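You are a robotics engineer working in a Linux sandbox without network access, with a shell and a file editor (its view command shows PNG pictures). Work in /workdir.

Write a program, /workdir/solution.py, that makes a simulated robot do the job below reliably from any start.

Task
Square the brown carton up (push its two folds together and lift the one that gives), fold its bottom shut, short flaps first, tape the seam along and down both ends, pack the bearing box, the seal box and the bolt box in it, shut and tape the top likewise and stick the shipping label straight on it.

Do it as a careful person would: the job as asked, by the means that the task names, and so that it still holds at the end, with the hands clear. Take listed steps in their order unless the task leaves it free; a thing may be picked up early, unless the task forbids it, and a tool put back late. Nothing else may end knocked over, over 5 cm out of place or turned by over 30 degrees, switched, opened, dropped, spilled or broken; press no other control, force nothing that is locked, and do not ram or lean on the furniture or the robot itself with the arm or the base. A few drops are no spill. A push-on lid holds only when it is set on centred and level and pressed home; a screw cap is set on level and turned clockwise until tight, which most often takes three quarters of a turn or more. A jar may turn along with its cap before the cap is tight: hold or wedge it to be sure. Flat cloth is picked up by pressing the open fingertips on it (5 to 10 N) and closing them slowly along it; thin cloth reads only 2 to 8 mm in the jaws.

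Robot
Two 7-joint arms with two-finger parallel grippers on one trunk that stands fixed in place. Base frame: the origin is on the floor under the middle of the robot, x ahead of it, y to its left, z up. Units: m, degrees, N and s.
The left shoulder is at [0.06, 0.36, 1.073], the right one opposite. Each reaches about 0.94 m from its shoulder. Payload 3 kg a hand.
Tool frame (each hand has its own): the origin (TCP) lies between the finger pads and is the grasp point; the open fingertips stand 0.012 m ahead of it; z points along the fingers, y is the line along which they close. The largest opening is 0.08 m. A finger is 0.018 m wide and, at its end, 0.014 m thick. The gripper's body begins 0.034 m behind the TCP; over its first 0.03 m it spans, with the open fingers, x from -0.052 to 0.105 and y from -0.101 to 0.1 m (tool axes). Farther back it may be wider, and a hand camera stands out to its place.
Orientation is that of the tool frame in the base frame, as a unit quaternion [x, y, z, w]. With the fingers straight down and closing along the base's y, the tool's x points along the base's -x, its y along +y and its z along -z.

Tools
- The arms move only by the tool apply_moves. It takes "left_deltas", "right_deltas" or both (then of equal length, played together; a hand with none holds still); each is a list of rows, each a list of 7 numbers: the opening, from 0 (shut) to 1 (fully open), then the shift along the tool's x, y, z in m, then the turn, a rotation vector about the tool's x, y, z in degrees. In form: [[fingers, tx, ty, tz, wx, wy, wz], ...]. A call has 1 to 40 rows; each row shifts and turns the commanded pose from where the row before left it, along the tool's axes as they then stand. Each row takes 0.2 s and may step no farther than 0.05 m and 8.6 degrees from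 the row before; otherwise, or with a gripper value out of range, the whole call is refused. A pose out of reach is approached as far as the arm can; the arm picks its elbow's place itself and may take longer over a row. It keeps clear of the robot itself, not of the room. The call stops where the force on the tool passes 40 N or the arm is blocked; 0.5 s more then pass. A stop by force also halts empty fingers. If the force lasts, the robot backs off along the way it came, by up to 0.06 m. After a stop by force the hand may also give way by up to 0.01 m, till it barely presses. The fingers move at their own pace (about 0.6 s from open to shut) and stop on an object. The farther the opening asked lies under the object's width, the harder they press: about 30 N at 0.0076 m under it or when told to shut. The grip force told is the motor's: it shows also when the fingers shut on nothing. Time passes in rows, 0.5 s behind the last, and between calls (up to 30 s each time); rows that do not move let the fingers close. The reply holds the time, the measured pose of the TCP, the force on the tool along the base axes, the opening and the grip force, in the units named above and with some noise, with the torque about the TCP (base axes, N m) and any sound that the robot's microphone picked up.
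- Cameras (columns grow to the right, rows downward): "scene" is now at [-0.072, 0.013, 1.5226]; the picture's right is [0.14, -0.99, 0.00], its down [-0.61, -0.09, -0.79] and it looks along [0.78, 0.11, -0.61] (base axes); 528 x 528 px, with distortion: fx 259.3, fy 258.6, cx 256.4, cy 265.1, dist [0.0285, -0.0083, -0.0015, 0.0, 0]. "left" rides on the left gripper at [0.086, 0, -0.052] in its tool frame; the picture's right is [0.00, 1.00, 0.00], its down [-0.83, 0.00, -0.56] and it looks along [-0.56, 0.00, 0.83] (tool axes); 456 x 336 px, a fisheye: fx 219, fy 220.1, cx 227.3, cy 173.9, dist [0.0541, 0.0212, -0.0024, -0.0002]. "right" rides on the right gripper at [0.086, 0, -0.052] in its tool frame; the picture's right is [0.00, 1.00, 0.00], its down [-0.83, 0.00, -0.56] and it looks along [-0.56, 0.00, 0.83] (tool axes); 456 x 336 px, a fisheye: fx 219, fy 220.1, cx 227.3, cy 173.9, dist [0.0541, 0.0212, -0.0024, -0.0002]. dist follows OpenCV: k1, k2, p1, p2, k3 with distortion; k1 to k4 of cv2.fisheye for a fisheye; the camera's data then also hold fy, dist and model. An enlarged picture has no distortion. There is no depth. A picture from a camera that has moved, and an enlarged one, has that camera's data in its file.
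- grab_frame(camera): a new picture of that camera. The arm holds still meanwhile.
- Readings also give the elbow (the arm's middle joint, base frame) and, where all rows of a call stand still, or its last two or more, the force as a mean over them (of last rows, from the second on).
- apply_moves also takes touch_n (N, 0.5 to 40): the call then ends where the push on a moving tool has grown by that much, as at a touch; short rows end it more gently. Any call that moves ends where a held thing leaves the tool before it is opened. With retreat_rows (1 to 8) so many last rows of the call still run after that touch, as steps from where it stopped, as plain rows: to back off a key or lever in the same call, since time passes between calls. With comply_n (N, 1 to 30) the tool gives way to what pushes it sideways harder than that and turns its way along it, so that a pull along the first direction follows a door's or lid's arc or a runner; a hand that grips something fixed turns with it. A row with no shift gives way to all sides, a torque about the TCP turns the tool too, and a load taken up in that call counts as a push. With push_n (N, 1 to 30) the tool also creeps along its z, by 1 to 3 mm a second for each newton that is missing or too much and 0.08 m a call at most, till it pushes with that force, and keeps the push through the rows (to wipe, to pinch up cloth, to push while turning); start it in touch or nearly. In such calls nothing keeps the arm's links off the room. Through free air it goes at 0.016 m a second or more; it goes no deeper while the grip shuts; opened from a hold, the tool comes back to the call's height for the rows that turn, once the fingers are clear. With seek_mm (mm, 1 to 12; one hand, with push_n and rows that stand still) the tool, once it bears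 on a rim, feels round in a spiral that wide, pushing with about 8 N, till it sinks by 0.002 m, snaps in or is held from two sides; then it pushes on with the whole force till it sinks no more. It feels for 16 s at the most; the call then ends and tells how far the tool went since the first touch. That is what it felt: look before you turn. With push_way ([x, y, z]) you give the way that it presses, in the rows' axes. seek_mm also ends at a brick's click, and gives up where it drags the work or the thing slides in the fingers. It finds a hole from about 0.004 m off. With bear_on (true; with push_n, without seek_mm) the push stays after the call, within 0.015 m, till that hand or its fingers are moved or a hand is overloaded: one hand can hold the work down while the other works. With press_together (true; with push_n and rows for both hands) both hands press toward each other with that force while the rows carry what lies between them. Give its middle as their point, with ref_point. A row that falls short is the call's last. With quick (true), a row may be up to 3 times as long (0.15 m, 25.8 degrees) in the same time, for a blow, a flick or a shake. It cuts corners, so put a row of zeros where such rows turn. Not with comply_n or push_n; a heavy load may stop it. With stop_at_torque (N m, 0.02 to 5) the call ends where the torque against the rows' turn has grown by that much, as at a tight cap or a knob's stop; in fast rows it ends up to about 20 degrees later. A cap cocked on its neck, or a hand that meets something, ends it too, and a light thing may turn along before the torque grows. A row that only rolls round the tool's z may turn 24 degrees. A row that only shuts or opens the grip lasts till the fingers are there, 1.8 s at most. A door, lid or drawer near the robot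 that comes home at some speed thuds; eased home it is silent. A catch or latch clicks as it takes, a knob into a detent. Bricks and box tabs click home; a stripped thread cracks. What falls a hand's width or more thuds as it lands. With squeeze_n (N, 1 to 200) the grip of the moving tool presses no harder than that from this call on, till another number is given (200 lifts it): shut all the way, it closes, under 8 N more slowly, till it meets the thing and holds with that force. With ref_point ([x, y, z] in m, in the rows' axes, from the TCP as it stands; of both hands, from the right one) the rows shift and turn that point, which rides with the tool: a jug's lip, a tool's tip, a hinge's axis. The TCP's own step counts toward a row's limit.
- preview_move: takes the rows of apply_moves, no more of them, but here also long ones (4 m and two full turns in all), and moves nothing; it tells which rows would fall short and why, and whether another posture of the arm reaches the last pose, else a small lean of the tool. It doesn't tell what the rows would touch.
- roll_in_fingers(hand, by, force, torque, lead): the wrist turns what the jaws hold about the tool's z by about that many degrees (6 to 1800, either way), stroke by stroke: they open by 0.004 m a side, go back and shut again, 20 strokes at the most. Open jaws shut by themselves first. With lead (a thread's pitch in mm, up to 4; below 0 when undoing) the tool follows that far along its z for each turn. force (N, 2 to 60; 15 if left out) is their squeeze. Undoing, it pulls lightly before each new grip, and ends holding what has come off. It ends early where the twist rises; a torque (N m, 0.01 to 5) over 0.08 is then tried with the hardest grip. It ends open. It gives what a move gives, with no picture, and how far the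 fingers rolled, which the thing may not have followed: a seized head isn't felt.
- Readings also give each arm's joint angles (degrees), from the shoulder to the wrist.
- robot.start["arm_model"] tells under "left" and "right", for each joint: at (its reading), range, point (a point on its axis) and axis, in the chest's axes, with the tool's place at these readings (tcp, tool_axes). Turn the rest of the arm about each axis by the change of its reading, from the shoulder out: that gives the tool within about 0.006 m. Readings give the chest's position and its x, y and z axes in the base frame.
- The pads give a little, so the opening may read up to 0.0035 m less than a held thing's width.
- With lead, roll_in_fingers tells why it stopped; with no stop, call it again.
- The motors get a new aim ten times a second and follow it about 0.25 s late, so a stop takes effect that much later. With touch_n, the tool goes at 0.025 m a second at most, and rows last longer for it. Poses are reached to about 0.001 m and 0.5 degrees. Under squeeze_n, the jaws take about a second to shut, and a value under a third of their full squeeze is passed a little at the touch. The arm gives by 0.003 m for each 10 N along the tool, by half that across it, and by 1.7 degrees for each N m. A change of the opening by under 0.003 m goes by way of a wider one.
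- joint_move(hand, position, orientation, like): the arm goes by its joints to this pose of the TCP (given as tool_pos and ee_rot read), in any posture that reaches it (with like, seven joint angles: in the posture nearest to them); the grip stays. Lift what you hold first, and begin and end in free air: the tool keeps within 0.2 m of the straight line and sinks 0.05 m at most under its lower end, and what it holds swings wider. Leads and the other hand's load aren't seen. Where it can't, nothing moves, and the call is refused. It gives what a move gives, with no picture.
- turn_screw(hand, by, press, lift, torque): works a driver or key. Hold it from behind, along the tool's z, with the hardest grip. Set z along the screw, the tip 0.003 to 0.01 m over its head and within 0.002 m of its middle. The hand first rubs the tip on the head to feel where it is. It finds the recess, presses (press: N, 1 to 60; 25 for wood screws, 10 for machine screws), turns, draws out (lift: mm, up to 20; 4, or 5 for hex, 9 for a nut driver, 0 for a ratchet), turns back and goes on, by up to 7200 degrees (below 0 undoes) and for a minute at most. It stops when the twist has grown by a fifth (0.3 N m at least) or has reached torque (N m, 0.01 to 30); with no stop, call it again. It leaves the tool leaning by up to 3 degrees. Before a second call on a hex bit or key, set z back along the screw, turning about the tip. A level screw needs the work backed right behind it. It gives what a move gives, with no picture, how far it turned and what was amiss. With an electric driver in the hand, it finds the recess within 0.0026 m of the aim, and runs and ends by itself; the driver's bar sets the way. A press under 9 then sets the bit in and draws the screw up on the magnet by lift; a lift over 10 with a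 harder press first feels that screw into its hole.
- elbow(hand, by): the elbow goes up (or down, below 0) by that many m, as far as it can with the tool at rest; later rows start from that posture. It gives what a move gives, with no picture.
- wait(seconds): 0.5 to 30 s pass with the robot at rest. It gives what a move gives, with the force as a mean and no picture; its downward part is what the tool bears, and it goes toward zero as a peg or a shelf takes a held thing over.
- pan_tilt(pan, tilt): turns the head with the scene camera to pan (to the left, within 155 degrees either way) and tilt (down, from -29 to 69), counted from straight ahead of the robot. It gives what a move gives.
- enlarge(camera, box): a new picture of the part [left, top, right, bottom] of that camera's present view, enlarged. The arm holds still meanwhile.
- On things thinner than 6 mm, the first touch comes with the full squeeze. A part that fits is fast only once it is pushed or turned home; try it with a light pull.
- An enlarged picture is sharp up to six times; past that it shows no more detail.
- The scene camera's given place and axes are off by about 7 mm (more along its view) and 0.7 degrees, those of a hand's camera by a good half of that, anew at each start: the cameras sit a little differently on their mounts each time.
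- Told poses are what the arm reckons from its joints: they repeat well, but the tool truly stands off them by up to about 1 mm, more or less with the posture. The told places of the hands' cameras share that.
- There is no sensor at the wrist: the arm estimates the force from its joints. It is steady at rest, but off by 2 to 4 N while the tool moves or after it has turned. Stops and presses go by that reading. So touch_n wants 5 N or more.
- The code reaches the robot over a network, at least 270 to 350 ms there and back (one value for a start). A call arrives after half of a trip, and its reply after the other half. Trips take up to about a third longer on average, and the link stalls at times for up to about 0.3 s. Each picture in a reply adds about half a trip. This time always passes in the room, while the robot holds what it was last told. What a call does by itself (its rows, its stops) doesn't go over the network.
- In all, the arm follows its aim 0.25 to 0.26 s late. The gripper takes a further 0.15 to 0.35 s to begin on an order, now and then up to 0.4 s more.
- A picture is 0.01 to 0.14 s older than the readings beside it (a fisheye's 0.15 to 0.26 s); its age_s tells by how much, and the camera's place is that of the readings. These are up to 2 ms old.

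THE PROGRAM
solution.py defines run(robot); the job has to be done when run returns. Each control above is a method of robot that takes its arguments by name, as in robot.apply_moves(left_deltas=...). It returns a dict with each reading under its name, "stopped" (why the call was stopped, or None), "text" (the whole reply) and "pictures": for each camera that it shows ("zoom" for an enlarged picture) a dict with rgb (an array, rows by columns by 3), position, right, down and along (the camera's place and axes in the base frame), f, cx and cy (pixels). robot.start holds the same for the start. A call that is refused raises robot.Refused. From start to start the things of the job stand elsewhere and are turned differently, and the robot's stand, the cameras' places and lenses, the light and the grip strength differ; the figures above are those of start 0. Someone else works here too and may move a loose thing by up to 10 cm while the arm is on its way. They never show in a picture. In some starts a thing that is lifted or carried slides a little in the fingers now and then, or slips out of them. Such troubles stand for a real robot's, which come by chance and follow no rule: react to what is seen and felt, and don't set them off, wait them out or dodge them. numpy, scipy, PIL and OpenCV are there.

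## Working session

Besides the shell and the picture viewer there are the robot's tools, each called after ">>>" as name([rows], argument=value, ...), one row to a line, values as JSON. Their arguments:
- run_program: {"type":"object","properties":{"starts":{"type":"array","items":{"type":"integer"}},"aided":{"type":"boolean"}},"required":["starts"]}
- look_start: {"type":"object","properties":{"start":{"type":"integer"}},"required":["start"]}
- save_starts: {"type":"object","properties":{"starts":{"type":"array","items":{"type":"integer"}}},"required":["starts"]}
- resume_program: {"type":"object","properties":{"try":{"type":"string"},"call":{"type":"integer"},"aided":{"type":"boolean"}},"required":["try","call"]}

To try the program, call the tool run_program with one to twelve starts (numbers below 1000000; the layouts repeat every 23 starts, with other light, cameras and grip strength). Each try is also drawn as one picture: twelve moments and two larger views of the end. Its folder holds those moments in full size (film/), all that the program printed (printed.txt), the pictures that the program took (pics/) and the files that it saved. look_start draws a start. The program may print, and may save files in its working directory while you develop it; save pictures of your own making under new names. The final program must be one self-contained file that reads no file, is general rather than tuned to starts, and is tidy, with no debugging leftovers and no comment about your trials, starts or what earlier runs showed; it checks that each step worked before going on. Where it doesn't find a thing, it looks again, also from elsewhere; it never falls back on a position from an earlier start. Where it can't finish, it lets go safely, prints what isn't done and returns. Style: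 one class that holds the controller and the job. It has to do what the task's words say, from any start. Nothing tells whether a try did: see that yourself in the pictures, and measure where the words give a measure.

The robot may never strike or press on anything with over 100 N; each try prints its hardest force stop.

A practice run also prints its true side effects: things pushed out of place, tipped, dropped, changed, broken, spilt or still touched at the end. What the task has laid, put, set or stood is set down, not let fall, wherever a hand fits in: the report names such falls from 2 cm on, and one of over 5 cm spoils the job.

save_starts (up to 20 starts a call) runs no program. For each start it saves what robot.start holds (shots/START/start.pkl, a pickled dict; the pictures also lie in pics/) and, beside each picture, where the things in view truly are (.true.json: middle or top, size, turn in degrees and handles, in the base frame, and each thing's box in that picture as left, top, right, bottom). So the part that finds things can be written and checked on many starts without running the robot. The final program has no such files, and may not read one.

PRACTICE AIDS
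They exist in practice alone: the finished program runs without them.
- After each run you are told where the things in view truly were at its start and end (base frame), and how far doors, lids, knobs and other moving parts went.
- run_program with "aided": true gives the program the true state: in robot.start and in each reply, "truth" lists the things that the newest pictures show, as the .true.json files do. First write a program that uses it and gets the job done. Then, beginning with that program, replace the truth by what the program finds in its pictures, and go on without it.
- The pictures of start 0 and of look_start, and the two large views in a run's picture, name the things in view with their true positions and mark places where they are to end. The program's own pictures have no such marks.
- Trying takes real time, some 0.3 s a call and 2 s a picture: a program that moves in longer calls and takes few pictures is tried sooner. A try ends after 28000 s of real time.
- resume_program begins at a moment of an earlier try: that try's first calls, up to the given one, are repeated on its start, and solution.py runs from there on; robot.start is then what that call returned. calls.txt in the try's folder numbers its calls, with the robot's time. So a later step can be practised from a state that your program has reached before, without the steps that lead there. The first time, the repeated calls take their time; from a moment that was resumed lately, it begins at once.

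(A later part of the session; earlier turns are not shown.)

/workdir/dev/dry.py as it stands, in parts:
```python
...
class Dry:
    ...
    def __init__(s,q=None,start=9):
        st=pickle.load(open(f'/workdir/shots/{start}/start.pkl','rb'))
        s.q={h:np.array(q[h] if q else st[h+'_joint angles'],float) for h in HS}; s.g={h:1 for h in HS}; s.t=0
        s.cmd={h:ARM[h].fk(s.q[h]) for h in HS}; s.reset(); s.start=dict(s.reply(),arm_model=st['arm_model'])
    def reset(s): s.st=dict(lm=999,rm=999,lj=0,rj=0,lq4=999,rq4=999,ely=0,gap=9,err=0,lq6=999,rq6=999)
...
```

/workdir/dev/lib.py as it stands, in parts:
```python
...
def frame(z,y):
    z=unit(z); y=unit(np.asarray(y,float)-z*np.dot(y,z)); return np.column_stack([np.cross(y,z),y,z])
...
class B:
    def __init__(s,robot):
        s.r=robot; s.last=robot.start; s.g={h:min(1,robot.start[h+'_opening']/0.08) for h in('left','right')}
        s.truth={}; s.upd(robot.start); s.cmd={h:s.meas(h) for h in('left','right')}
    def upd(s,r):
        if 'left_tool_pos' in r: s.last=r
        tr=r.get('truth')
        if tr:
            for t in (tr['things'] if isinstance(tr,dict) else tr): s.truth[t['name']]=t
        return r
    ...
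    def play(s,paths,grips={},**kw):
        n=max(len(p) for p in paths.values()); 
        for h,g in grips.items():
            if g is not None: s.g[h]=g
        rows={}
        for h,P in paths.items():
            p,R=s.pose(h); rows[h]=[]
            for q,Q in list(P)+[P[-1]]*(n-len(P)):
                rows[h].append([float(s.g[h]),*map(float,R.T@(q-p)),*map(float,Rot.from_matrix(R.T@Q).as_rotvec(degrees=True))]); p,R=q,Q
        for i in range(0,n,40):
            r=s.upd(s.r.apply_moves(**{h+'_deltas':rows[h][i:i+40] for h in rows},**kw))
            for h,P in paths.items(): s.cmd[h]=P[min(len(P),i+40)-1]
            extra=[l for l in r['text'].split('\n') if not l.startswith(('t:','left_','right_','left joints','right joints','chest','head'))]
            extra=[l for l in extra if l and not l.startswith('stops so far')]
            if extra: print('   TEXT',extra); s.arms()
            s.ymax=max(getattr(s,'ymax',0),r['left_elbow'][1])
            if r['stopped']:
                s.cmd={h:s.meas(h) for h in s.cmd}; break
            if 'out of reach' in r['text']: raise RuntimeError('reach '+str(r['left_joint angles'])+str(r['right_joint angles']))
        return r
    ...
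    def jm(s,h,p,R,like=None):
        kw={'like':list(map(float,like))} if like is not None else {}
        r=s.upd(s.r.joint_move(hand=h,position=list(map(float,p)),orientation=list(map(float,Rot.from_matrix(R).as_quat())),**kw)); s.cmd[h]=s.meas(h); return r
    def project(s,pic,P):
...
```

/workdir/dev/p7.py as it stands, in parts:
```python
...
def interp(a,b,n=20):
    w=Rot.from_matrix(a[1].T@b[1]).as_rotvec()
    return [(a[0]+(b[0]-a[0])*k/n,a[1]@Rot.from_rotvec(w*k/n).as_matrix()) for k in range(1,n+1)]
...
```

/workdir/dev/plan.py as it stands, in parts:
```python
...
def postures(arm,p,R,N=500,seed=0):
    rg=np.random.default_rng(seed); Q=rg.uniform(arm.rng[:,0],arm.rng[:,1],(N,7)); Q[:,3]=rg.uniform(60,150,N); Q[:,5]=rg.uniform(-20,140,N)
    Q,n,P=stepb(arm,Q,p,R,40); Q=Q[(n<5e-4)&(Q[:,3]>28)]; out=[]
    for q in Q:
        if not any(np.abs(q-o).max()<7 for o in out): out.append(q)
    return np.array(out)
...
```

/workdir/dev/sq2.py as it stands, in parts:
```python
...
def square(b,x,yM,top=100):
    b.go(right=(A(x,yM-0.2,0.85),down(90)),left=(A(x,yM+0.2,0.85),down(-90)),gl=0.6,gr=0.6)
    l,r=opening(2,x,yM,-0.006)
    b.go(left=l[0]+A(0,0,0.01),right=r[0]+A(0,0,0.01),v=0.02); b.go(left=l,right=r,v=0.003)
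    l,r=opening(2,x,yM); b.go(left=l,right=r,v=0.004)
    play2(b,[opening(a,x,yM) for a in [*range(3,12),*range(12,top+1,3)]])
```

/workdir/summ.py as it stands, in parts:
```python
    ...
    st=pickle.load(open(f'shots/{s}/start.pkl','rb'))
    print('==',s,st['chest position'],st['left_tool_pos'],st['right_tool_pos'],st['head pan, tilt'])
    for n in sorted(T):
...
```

```bash
mkdir -p /workdir/src && cd /workdir/src && cat > a_head.py <<'EOF'
"""Set up, tape, pack, shut and label a carton with a two-armed robot.

Lengths are in metres and angles in degrees, in the robot's base frame.  A pose is a pair of
a position and a matrix whose columns are the tool's axes.  The carton's `bearing` is the
direction across its seam: 0 when the seam runs from left to right, 90 when it runs ahead.
"""
import itertools
import math

import cv2
import numpy as np
from scipy.optimize import least_squares
from scipy.spatial.transform import Rotation

X, Y, Z = np.eye(3)
HANDS = ("left", "right")

# The bench: its height, how far left the arms may go, and where the carton is worked on.
TABLE = 0.74
LEFT_LIMIT = 0.50
WORK_SPOT = np.array([0.66, -0.06, 0.0])
TAPING_BEARING = 65.0

# The carton, measured between its folds, and the height of its upper long flaps' hinges.
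LENGTH, WIDTH, HEIGHT, FLAP, BOARD = 0.21, 0.15, 0.101, 0.075, 0.0036
SHORT_FLAP_DROP = 0.004
RIM_BOTTOM_UP, RIM_UPRIGHT = 0.9165, 0.8435

# The hand: fingertip ahead of the tool point, half a finger's width, a pad's thickness.
TIP, HALF_FINGER, PAD, SPAN = 0.012, 0.009, 0.014, 0.08

# Arm postures that keep the joints off their stops and the arms apart through each step.
POSTURES = {
    "park": ((0, 0, 0, 110, 0, 70, -60), (0, 0, 0, 110, 0, 70, -60)),
    "slide": (None, None),
    "square": (None, None),
    "true": (None, None),
    "tip": (None, None),
    "short": (None, None),
    "swing": (None, None),
    "long": (None, None),
    "hold": (None, None),
    "turn": ((40, 40, -35, 85, 75, 76, -139), (75, 12, -60, 134, 95, 30, -138)),
    "spread": ((21, 26, 7, 97, 13, 51, -71), (10, 22, 10, 105, 4, 49, -70)),
}


# ---------------------------------------------------------------------------- geometry

def vec(*values):
    return np.array(values, float)


def unit(vector):
    return vector / np.linalg.norm(vector)


def sin(degrees):
    return math.sin(math.radians(degrees))


def cos(degrees):
    return math.cos(math.radians(degrees))


def heading(degrees):
    return vec(cos(degrees), sin(degrees), 0)


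def rotation(axis, degrees):
    return Rotation.from_rotvec(unit(axis) * math.radians(degrees)).as_matrix()


def wrap(degrees, period=360.0):
    return (degrees + period / 2) % period - period / 2


def at_height(point, height):
    return vec(point[0], point[1], height)


def shifted(pose, shift):
    return pose[0] + shift, pose[1]


def lifted(pose, height):
    return at_height(pose[0], height), pose[1]


def leaning(side, lean=0.0, up=Z):
    """Tool axes with the fingers against `up`, the camera toward `side` and the wrist leaning there."""
    z = -(side * sin(lean) + up * cos(lean))
    x = side * cos(lean) - up * sin(lean)
    return np.column_stack([x, np.cross(z, x), z])


def fingertips(point, axes, offset=0.0):
    """The pose that has the fingers' end faces on `point`, `offset` along tool x from their middle."""
    return point - axes @ vec(offset, 0, TIP), axes


def steps_between(start, goal, step, turn):
    angle = math.degrees(Rotation.from_matrix(start[1].T @ goal[1]).magnitude())
    return max(1, math.ceil(max(np.linalg.norm(goal[0] - start[0]) / step, angle / turn) - 1e-6))


def interpolate(start, goal, count):
    twist = Rotation.from_matrix(start[1].T @ goal[1]).as_rotvec()
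    return [(start[0] + (goal[0] - start[0]) * k, start[1] @ Rotation.from_rotvec(twist * k).as_matrix())
            for k in np.arange(1, count + 1) / count]


def densify(way, step=0.03, turn=8.0):
    path = way[:1]
    for start, goal in zip(way, way[1:]):
        path += interpolate(start, goal, steps_between(start, goal, step, turn))
    return path


def flap_axes(outward, fold):
    """The direction from a flap's hinge to its edge, and its outer normal; it stands at fold 0."""
    return Z * cos(fold) - outward * sin(fold), outward * cos(fold) + Z * sin(fold)


def on_flap_edge(hinge, outward, fold, lean, press):
    """The fingers' end faces bearing down on a flap's edge, which pins the carton to the table."""
    along, normal = flap_axes(outward, fold)
    return fingertips(hinge + along * (FLAP - press) + normal * BOARD, leaning(outward, lean))


def on_flap_face(hinge, outward, fold, radius, axes, gap=0.0):
    """The shut fingertips against a flap's outer face, `radius` from its hinge."""
    along, normal = flap_axes(outward, fold)
    reach = HALF_FINGER * abs(axes[:, 0] @ normal) + PAD * abs(axes[:, 1] @ normal)
    return fingertips(hinge + along * radius + normal * (BOARD + gap + reach), axes)


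def clamp(centre, across, half, pitch):
    """Both hands on opposite walls, `half` from the centre, the wrists pitched toward the robot."""
    up = Z * cos(pitch) + np.cross(Z, across) * sin(pitch)
    return [fingertips(centre + side * half, leaning(side, 45, up), -HALF_FINGER) for side in (across, -across)]


def fold_pinch(middle, bearing, angle, press=None):
    """Both hands on the two outer folds of the carton while it is opened to `angle`.

    It rests on its lowest fold.  At first only the left fold is lifted, then the hands level out.
    """
    level = math.degrees(math.atan2(LENGTH * sin(angle), WIDTH + LENGTH * cos(angle)))
    roll = level * np.interp(angle, [12, 45], [0, 1])
    if press is None:
        press = np.interp(angle, [6, 12, 25, 45], [0.016, 0.011, 0.007, 0.003])
    side = heading(bearing + 90)
    left = (side * cos(angle - roll) + Z * sin(angle - roll)) * LENGTH
    right = (Z * sin(roll) - side * cos(roll)) * WIDTH
    lowest = at_height(middle - (left + right) / 2, TABLE + BOARD + np.interp(angle, [12, 45], [0, 0.004]))
    outside = unit(left - right) * (BOARD * sin(angle / 2) - 0.0005 - press)
    contact = vec(-HALF_FINGER, 0, np.interp(angle, [5, 30], [0.0045, 0]))
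    poses = []
    for fold, axes in ((left + outside, leaning(side, np.interp(angle, [40, 110], [0, 25]))),
                       (right - outside, leaning(-side, np.interp(angle, [60, 110], [0, 10])))):
        point = lowest + fold - axes @ contact
        poses.append((at_height(point, max(point[2], TABLE + TIP + 0.001)), axes))
    return poses
EOF
cat > b_arm.py <<'EOF'


# ---------------------------------------------------------------------------- arm kinematics

def arm_places(model, joints):
    """Tool position, tool axes, joint points and joint axes (chest frame) for many postures."""
    count = len(joints)
    turn, shift = np.tile(np.eye(3), (count, 1, 1)), np.zeros((count, 3))
    points, axes = np.empty((count, 7, 3)), np.empty((count, 7, 3))
    for i, (point, axis) in enumerate(zip(np.array(model["point"]), np.array(model["axis"]))):
        points[:, i], axes[:, i] = turn @ point + shift, turn @ axis
        step = Rotation.from_rotvec(np.outer(np.radians(joints[:, i] - model["at"][i]), unit(axis))).as_matrix()
        shift = shift + np.einsum("nij,nj->ni", turn, point - step @ point)
        turn = turn @ step
    return turn @ np.array(model["tcp"]) + shift, turn @ np.array(model["tool_axes"]).T, points, axes


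def follow(model, joints, pose, rounds):
    """Take many postures to a pose by least joint motion, as the robot does with its rows."""
    low, high = np.array(model["range"]).T
    for remaining in range(rounds, -1, -1):
        tool, tool_axes, points, axes = arm_places(model, joints)
        twist = Rotation.from_matrix(pose[1] @ tool_axes.transpose(0, 2, 1)).as_rotvec()
        error = np.hstack([pose[0] - tool, 0.3 * twist])
        miss = np.linalg.norm(error, axis=1)
        if not remaining:
            return joints, miss, points
        error *= np.minimum(1, 0.15 / np.maximum(miss, 1e-9))[:, None]
        jacobian = np.concatenate([np.cross(axes, tool[:, None] - points), 0.3 * axes], axis=2)
        pull = np.linalg.solve(jacobian.transpose(0, 2, 1) @ jacobian + 2e-4 * np.eye(6), error[..., None])
        joints = np.clip(joints + np.degrees((jacobian @ pull)[..., 0]), low, high)


def best_posture(model, path, present):
    """The posture from which an arm best follows a path (chest frame), and its margin in degrees."""
    low, high = np.array(model["range"]).T
    seeds = np.random.default_rng(0).uniform(np.maximum(low, [-100, -40, -120, 60, -150, -20, -200]),
                                             np.minimum(high, [100, 90, 120, 150, 150, 140, 110]), (200, 7))
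    joints, miss, _ = follow(model, seeds, path[0], 30)
    joints = joints[miss < 0.0005]
    if not len(joints):
        return None, -math.inf
    first = joints = joints[np.unique(np.round(joints / 12), axis=0, return_index=True)[1]]
    outward = np.sign(model["point"][0][1])

    def room(postures, points):
        elbow = points[:, 3]
        return np.minimum.reduce([np.minimum(postures - low, high - postures).min(axis=1), 2 * (postures[:, 3] - 33),
                                  700 * (LEFT_LIMIT - points[:, 3:, 1].max(axis=1)),
                                  400 * (outward * elbow[:, 1] - 0.08), 400 * (elbow[:, 2] + 0.08)])

    margin = np.full(len(first), 25.0)
    for share in np.linspace(0.2, 0.8, 4):
        passing = present + (first - present) * share
        margin = np.minimum(margin, room(passing, arm_places(model, passing)[2]) + 10)
    for pose in path:
        before = joints
        joints, miss, points = follow(model, joints, pose, 3)
        margin = np.minimum.reduce([margin, room(joints, points), 30 - 15000 * miss,
                                    55 - np.abs(joints - before).max(axis=1)])
    best = np.argmax(margin - 0.01 * np.linalg.norm(first - present, axis=1))
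    return first[best], margin[best]
EOF
cat > d_ctrl.py <<'EOF'


class CartonJob:
    """The controller of the two arms and their cameras, and the job that is done with them."""

    def __init__(self, robot):
        self.robot = robot
        self.state = robot.start
        self.models = robot.start["arm_model"]
        self.aim = {hand: self.measured(hand) for hand in HANDS}
        self.jaws = {hand: 1.0 for hand in HANDS}
        self.parked = set()
        self.heard = []
        self.centre, self.bearing, self.rim = WORK_SPOT.copy(), 0.0, RIM_BOTTOM_UP
        self.shear = 90.0
        self.folds = np.zeros(4)
        self.gun_rest = None
        self.gun_hold = None

    # ------------------------------------------------------------------------ motion

    def call(self, control, **arguments):
        """Use one of the robot's controls and keep its readings and the sounds that it heard."""
        try:
            reply = getattr(self.robot, control)(**arguments)
        except self.robot.Refused as refusal:
            raise RuntimeError(f"{control} was refused: {refusal}") from refusal
        if "left_tool_pos" in reply:
            self.state = reply
        for line in reply["text"].splitlines():
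            if line.startswith("heard:"):
                self.heard += [sound.strip() for sound in line[len("heard:"):].split(",")]
        return reply

    def measured(self, hand):
        return np.array(self.state[hand + "_tool_pos"]), Rotation.from_quat(self.state[hand + "_ee_rot"]).as_matrix()

    def opening(self, hand):
        return self.state[hand + "_opening"]

    def give(self, hand):
        """How far a hand is held off its aim by what it touches."""
        return self.measured(hand)[0] - self.aim[hand][0]

    def move(self, left=None, right=None, step=0.04, turn=8.0, jaws=None, **options):
        """Lead one hand or both, in step with each other, through a pose or a list of poses."""
        ways = {hand: way if isinstance(way, list) else [way] for hand, way in zip(HANDS, (left, right)) if way}
        paths = {hand: [self.aim[hand]] for hand in ways}
        for goals in zip(*ways.values()):
            count = max(steps_between(paths[hand][-1], goal, step, turn) for hand, goal in zip(ways, goals))
            for hand, goal in zip(ways, goals):
                paths[hand] += interpolate(paths[hand][-1], goal, count)
        self.parked -= set(ways)
        if jaws is not None:
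            self.jaws.update(dict.fromkeys(ways, jaws))
        for first in range(0, len(paths[next(iter(ways))]) - 1, 40):
            rows = {}
            for hand, path in paths.items():
                part = path[first:first + 41]
                rows[hand + "_deltas"] = [
                    [self.jaws[hand], *(axes.T @ (next_point - point)).tolist(),
                     *Rotation.from_matrix(axes.T @ next_axes).as_rotvec(degrees=True).tolist()]
                    for (point, axes), (next_point, next_axes) in zip(part, part[1:])]
                self.aim[hand] = part[-1]
            reply = self.call("apply_moves", **rows, **options)
            if reply["stopped"] or "out of reach" in reply["text"]:
                self.aim.update({hand: self.measured(hand) for hand in ways})
                raise RuntimeError(reply["stopped"] or "a pose was out of reach")

    def move_both(self, *pairs, **options):
        self.move([pair[0] for pair in pairs], [pair[1] for pair in pairs], **options)

    def grip(self, hand, jaws):
        self.jaws[hand] = jaws
        self.call("apply_moves", **{hand + "_deltas": [[jaws, 0, 0, 0, 0, 0, 0]]})
        return self.opening(hand)

    def swing_to(self, hand, pose, posture):
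        """Take a hand through free air to a pose, by its joints and into a posture near the given one."""
        self.parked.discard(hand)
        reply = self.call("joint_move", hand=hand, position=pose[0].tolist(),
                          orientation=Rotation.from_matrix(pose[1]).as_quat().tolist(),
                          like=[float(angle) for angle in posture])
        if reply["stopped"]:
            self.aim[hand] = self.measured(hand)
            raise RuntimeError(reply["stopped"])
        self.aim[hand] = pose

    def begin(self, step, left=None, right=None):
        """Bring the hands high above the first poses of a step, in the postures that suit it."""
        for hand, pose, posture in zip(HANDS, (left, right), POSTURES[step]):
            if pose:
                self.swing_to(hand, lifted(pose, self.rim + 0.19), posture)

    def plan(self, hand, way):
        """The posture in which to begin a way, and the joints' margin along it."""
        chest, axes = np.array(self.state["chest position"]), np.array(self.state["chest axes"])
        path = [(axes @ (point - chest), axes @ tool) for point, tool in densify(way)]
        return best_posture(self.models[hand], path, np.array(self.state[hand + "_joint angles"]))

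    def park(self, *hands):
        """Raise the hands clear of the carton and take them to where their cameras overlook it."""
        hands = [hand for hand in hands or HANDS if hand not in self.parked]
        low = {hand: lifted(self.aim[hand], self.rim + 0.17) for hand in hands
               if self.aim[hand][0][2] < self.rim + 0.16}
        if low:
            self.move(**low)
        for hand in hands:
            side = heading(120 if hand == "left" else -120)
            self.swing_to(hand, (at_height(WORK_SPOT + side * 0.19, self.rim + 0.25), leaning(side, 8)),
                          POSTURES["park"][HANDS.index(hand)])
        wide = {hand: self.aim[hand] for hand in hands if self.jaws[hand] < 1}
        if wide:
            self.move(**wide, jaws=1.0)
        self.parked.update(hands)
EOF
cat > f_carton.py <<'EOF'

    # ------------------------------------------------------------------------ setting the carton up

    def carton_axes(self):
        """The middle of the carton's upper opening, and the directions across and along its seam."""
        return at_height(self.centre, self.rim), heading(self.bearing), heading(self.bearing + 90)

    def slide_flat_carton(self):
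        """Slide the flat carton to the work spot under the fingertips, clear of the other things."""
        def pressing(centre, bearing, height):
            return [fingertips(at_height(centre + side * 0.085, height), leaning(side))
                    for side in (heading(bearing + 90), heading(bearing - 90))]

        for _ in range(4):
            self.find_flat_carton()
            centre, bearing = self.centre, self.bearing
            if np.linalg.norm(centre - WORK_SPOT) < 0.008 and abs(bearing) < 3:
                return
            self.begin("slide", *pressing(centre, bearing, 0))
            self.move_both(pressing(centre, bearing, TABLE + 0.025), jaws=0.6)
            self.move_both(pressing(centre, bearing, TABLE + 0.005), step=0.005)
            self.move_both(*[pressing(centre + (WORK_SPOT - centre) * k, bearing * (1 - k), TABLE + 0.005)
                             for k in np.linspace(0, 1, 6)], step=0.008)
            self.move_both(pressing(WORK_SPOT, 0, TABLE + 0.02), step=0.01)
            self.centre, self.bearing = WORK_SPOT.copy(), 0.0
        raise RuntimeError("the flat carton does not slide to the work spot")

    def open_carton(self):
        """Push the two folds together, lift the one that gives, and bend the corners past square."""
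        def pinch(angle, press=None):
            middle = self.centre - heading(self.bearing + 90) * np.interp(angle, [30, 120], [0, 0.026])
            return fold_pinch(middle, self.bearing, angle, press)

        self.begin("square", *pinch(2, -0.008))
        self.move_both([shifted(pose, Z * 0.02) for pose in pinch(2, -0.008)], jaws=0.6)
        self.move_both(pinch(2, -0.008), pinch(2), step=0.004)
        self.move_both(*[pinch(angle) for angle in (*range(3, 12), *range(12, 133, 3))])
        self.move_both(*[pinch(angle) for angle in range(129, 86, -3)])
        side = heading(self.bearing + 90)
        self.move_both([shifted(pose, side * away + Z * 0.03) for pose, away in zip(pinch(87), (0.03, -0.03))],
                       step=0.02)
        self.shear = 80.0

    def true_corners(self):
        """Draw the top of the lying carton sideways until its corners are right angles."""
        def on_top(shear, press):
            side = heading(self.bearing + 90)
            top = self.centre - side * (0.05 + WIDTH * cos(shear)) + Z * (TABLE + 2 * BOARD + WIDTH * sin(shear))
            return fingertips(top - Z * press, leaning(-side))

        for _ in range(4):
            self.find_lying_carton()
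            if abs(self.shear - 90) < 3.5:
                return
            self.begin("true", right=on_top(self.shear, 0))
            self.move(right=on_top(self.shear, -0.015), jaws=0.6)
            self.move(right=[on_top(shear, 0.004) for shear in np.linspace(self.shear, 90.5, 7)], step=0.005)
            self.move(right=on_top(90.5, -0.01), step=0.004)
            self.shear = 90.0
        raise RuntimeError("the carton's corners do not stay square")

    def tip(self, centre, across, half, pitches, clear, goal):
        """Clamp the carton between the hands, lift it to `clear`, tip it and set it down at `goal`."""
        start, end = pitches
        held = half - 0.005
        self.move_both(clamp(centre, across, held, start), step=0.008)
        if (self.give("left") - self.give("right")) @ across < 0.004:
            raise RuntimeError("the carton is not between the hands")
        self.move_both(clamp(at_height(centre, clear), across, held, start),
                       *[clamp(at_height(centre + (goal - centre) * k, clear), unit(across + (Y - across) * k), held,
                               start + (end - start) * k) for k in np.linspace(0, 1, 14)],
                       clamp(goal + Z * 0.01, Y, held, end), step=0.02)
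        self.move_both(clamp(goal, Y, held, end), step=0.004)
        self.move_both(clamp(goal, Y, half + 0.018, end), step=0.008)

    def stand_bottom_up(self):
        """Tip the lying carton onto its top flaps."""
        centre, across = at_height(self.centre, TABLE + BOARD + WIDTH / 2), heading(self.bearing + 90)
        half = LENGTH / 2 + BOARD
        self.begin("tip", *clamp(centre, across, half + 0.02, 35))
        self.move_both(clamp(centre, across, half + 0.02, 35), jaws=1.0)
        self.tip(centre, across, half, (35, -55), 0.90, at_height(WORK_SPOT, RIM_BOTTOM_UP - HEIGHT / 2))
        self.centre, self.bearing, self.folds = WORK_SPOT.copy(), 0.0, np.zeros(4)

    def turn_upright(self):
        """Turn the carton over onto its taped bottom, by two quarter turns about its cross axis."""
        self.find_carton()
        half = WIDTH / 2 + BOARD
        centre = at_height(self.centre, RIM_BOTTOM_UP - HEIGHT / 2)
        spot, across = at_height(WORK_SPOT, centre[2]), heading(self.bearing)
        self.begin("turn", *clamp(centre, across, half + 0.03, 20))
        self.move_both(clamp(centre, across, half + 0.02, 20), jaws=0.8)
        self.move_both(*[clamp(centre + (spot - centre) * k + Z * min(0.008, 0.032 * k, 0.032 * (1 - k)),
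                               heading(self.bearing + (90 - self.bearing) * k), half - 0.005, 20)
                         for k in np.linspace(0, 1, 9)], clamp(spot, Y, half + 0.018, 20), step=0.008)
        pitch = 20
        for clear, height in ((0.925, TABLE + BOARD + LENGTH / 2), (0.875, RIM_UPRIGHT - HEIGHT / 2 + 0.001)):
            self.move_both(*[clamp(spot, Y, half + 0.018, angle) for angle in np.linspace(pitch, -52, 12)])
            self.tip(spot, Y, half, (-52, 38), clear, at_height(spot, height))
            spot, pitch = at_height(spot, height), 38
        self.centre, self.bearing, self.rim, self.folds = WORK_SPOT.copy(), 90.0, RIM_UPRIGHT, np.zeros(4)

    def turn_to(self, bearing):
        """Slide the standing carton round on the work spot by one of its long flaps."""
        def holding(centre, angle, lift):
            across = heading(angle)
            point = centre - across * (WIDTH + BOARD) / 2 + Z * (self.rim + FLAP - 0.015 + lift)
            return point, leaning(heading(angle - 90))

        for _ in range(4):
            self.find_carton()
            centre, start = self.centre, self.bearing
            if abs(start - bearing) < 5 and np.linalg.norm(centre - WORK_SPOT) < 0.015:
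                return
            self.begin("swing", right=holding(centre, start, 0))
            self.move(right=holding(centre, start, 0), step=0.025, jaws=0.6)
            self.grip("right", 0.0)
            self.move(right=[holding(centre + (WORK_SPOT - centre) * k, start + (bearing - start) * k, 0.001)
                             for k in np.linspace(0, 1, 16)], step=0.01)
            self.grip("right", 0.5)
            self.centre, self.bearing = WORK_SPOT.copy(), bearing
        raise RuntimeError("the carton does not slide round")

    # ------------------------------------------------------------------------ flaps

    def fold_short_flaps(self):
        """Fold both short flaps in at once, so that the pushes cancel, and a little too far."""
        def pushing(fold, gap=0.0):
            radius = np.interp(fold, [60, 110], [0.05, 0.036])
            return [on_flap_face(top + side * LENGTH / 2 - Z * SHORT_FLAP_DROP, side, fold, radius,
                                 leaning(-across, 0, Z * cos(40) + side * sin(40)), gap) for side in (along, -along)]

        self.turn_to(0.0)
        top, across, along = self.carton_axes()
        self.begin("short", *pushing(0, 0.025))
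        self.move_both(pushing(0, 0.025), jaws=0.0)
        self.move_both(*[pushing(fold) for fold in (*range(0, 121, 5), *range(110, 29, -10))], pushing(30, 0.02))
        self.folds[2:] = 59

    def fold_long_flaps(self):
        """Fold the long flaps over the short ones, which the left hand holds down meanwhile."""
        def near(fold, press):
            return on_flap_edge(top - across * WIDTH / 2, -across, fold, 30, press)

        def far(fold, press):
            return on_flap_edge(top + across * WIDTH / 2, across, fold, np.interp(fold, [50, 90], [30, 8]), press)

        def pinning(fold):
            return on_flap_face(top - across * WIDTH / 2, -across, fold, 0.04, leaning(-across, 40))

        def press(fold):
            return np.interp(fold, [0, 35, 65, 90], [0.003, 0.003, 0.005, 0.0])

        self.turn_to(TAPING_BEARING)
        top, across, _ = self.carton_axes()
        near_fold, far_fold = self.folds[:2]
        hold = (top + across * 0.047 + Z * 0.011, leaning(across))
        self.begin("long", hold, near(near_fold, 0))
        self.move(shifted(hold, Z * 0.05), near(near_fold, -0.01), jaws=1.0)
        self.move(left=hold, step=0.01)
        folds = np.linspace(near_fold, 80, 25)
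        self.move([shifted(hold, -Z * np.interp(fold, [0, 30], [0, 0.006])) for fold in folds],
                  [near(fold, press(min(fold, 65))) for fold in folds], step=0.005)
        self.move(right=pinning(84), step=0.01)
        self.move(left=[shifted(hold, Z * 0.1), far(far_fold, -0.028), far(far_fold, -0.008)])
        self.move(right=pinning(92))
        self.move(left=[far(fold, press(fold)) for fold in np.linspace(far_fold, 75, 20)], step=0.005)
        self.move(right=[pinning(70), shifted(pinning(50), Z * 0.05 - across * 0.05)], step=0.02)
        self.move(left=[far(fold, press(fold)) for fold in (80, 85, 90, 92)], step=0.005)
        self.move(left=[far(fold, -0.005) for fold in (80, 65, 50, 35)], step=0.02)
        self.folds = vec(52, 52, 88, 88)

    def bend_long_flaps(self, outward):
        """Bend both long flaps at once: outward, to make room for a hand, or back until they stand."""
        def touching(fold, lift=0.0):
            poses = []
            for side in (across, -across):
                along, normal = flap_axes(side, fold)
                point = top + side * WIDTH / 2 + along * 0.055 + Z * lift
                if outward:
                    poses.append(fingertips(point, leaning(side, 15), HALF_FINGER))
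                else:
                    poses.append(fingertips(point + normal * BOARD, leaning(side, 15), -HALF_FINGER))
            return poses

        top, across, _ = self.carton_axes()
        start, end = (12, -80) if outward else (-75, 25)
        self.begin("spread", *touching(start))
        self.move_both(touching(start), jaws=0.8)
        self.move_both(*[touching(fold) for fold in np.linspace(start, end, 16)], step=0.01)
        self.move_both(touching(-20, 0.02), step=0.015)
EOF
cat > g_tape.py <<'EOF'

    # ------------------------------------------------------------------------ tape

    def gun_at(self, along, rise, lean):
        """The pose that has the gun's roller over the seam, `along` from its middle, `rise` over the rim."""
        top, across, seam = self.carton_axes()
        nose = rotation(across, lean) @ -Z
        gun_axes = np.column_stack([nose, np.cross(nose, across), -across])
        hold_point, hold_axes = self.gun_hold
        axes = gun_axes @ hold_axes.T
        return top + seam * along + Z * rise - gun_axes @ ROLLER - axes @ hold_point, axes

    def gun_way_up(self):
        """From just above the table to upright beside the carton, rolled first so that it cannot droop."""
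        return [(WORK_SPOT + vec(x, y, z), self.gun_at(0, 0, lean)[1])
                for x, y, z, lean in ((0.04, -0.26, 1.03, -90), (0.06, -0.22, 1.08, -45), (0.08, -0.18, 1.08, 0))]

    def take_gun(self):
        point, bearing = self.find_gun()
        grasp = (point, leaning(heading(bearing + 180)))
        self.gun_rest = self.gun_rest or grasp
        self.gun_hold = (np.zeros(3), leaning(-X).T)
        way = [shifted(grasp, Z * 0.22), grasp, shifted(grasp, Z * 0.1), *self.gun_way_up(),
               self.gun_at(-0.15, -0.045, 40), self.gun_at(-0.105, 0.012, 30), self.gun_at(0, 0.012, 0)]
        self.swing_to("right", way[0], self.plan("right", way)[0])
        self.move(right=shifted(grasp, Z * 0.06), jaws=0.8)
        self.move(right=grasp, step=0.015)
        if not 0.018 < self.grip("right", 0.0) < 0.028:
            raise RuntimeError("the tape gun's handle is not in the hand")
        self.move(right=[shifted(grasp, Z * lift) for lift in (0.005, 0.02, 0.1)], step=0.01)
        self.move(right=self.gun_way_up(), step=0.02, turn=6)
        self.find_gun_in_hand()

    def put_gun_back(self):
        hold_point, hold_axes = self.gun_hold
        axes = self.gun_rest[1] @ leaning(-X).T @ hold_axes.T
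        rest = (self.gun_rest[0] - axes @ hold_point, axes)
        self.move(right=[*self.gun_way_up()[1::-1], shifted(rest, Z * 0.1), shifted(rest, Z * 0.02)], step=0.02, turn=6)
        self.move(right=shifted(rest, Z * 0.002), step=0.005)
        self.grip("right", 0.7)
        self.move(right=shifted(rest, Z * 0.2))
        self.gun_hold = None

    def roll_tape(self, *stations):
        """Lead the gun through stations (along, rise, lean) and count the rips of the tape it pays out."""
        self.heard.clear()
        self.move(right=[self.gun_at(*station) for station in stations], step=0.005, turn=3)
        return self.heard.count("rip")

    def tape_seam(self):
        """Hold the long flaps shut and lay one strip up one end, along the seam and down the other."""
        self.find_carton()
        self.take_gun()
        top, across, along = self.carton_axes()
        wall = LENGTH / 2 + BOARD + ROLLER_RADIUS
        both = fingertips(top + along * 0.08 + Z * (BOARD - 0.006), leaning(along, 20), HALF_FINGER)
        self.begin("hold", left=both)
        self.move(left=shifted(both, Z * 0.07), jaws=0.45)
        self.move(left=both, step=0.01)
        self.move(right=[self.gun_at(-wall - 0.04, 0.03, 40), self.gun_at(-wall - 0.015, -0.045, 40)])
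        self.roll_tape((-wall + 0.005, -0.045, 40), (-wall + 0.005, 0, 40))
        self.roll_tape((-0.113, 0.009, 35), (-0.105, 0.012, 30), (-0.06, 0.012, 10), (0, 0.012, 0))
        far = fingertips(top + across * 0.062 + Z * (BOARD - 0.009), leaning(across, 35), HALF_FINGER)
        self.move(left=[shifted(both, Z * 0.04), shifted(both, Z * 0.06 + across * 0.12),
                        shifted(far, across * 0.13 + Z * 0.1), shifted(far, across * 0.02 + Z * 0.03)])
        self.move(left=far, step=0.008, jaws=1.0)
        self.call("elbow", hand="right", by=1.29 - self.state["right_elbow"][2])
        self.roll_tape((0.05, 0.012, -15), (0.1, 0.012, -30))
        self.roll_tape((0.111, 0.011, -40), (wall + 0.004, 0.008, -50), (wall + 0.004, -0.012, -60),
                       (wall - 0.008, -0.012, -60), (wall - 0.008, -0.052, -60))
        self.roll_tape((wall - 0.006, -0.055, -56), (wall - 0.004, -0.055, -40), (wall + 0.04, -0.04, -40))
        self.move(right=[self.gun_at(wall + 0.05, 0.03, -40), self.gun_at(0.08, 0.1, -40)])
        self.move(left=shifted(far, across * 0.04 + Z * 0.06))
        self.put_gun_back()
        self.folds = vec(90, 90, 90, 90)
EOF
python3 - <<'P'
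s=open('/workdir/src/a_head.py').read()
s=s.replace("# Arm postures that","""# The tape gun, in axes at its grasp point: x to its nose, z up as it lies on the table.
ROLLER, ROLLER_RADIUS = np.array([0.175, -0.033, 0.0]), 0.012

# Arm postures that""")
open('/workdir/src/a_head.py','w').write(s)
P
```

```text
(no output)
```

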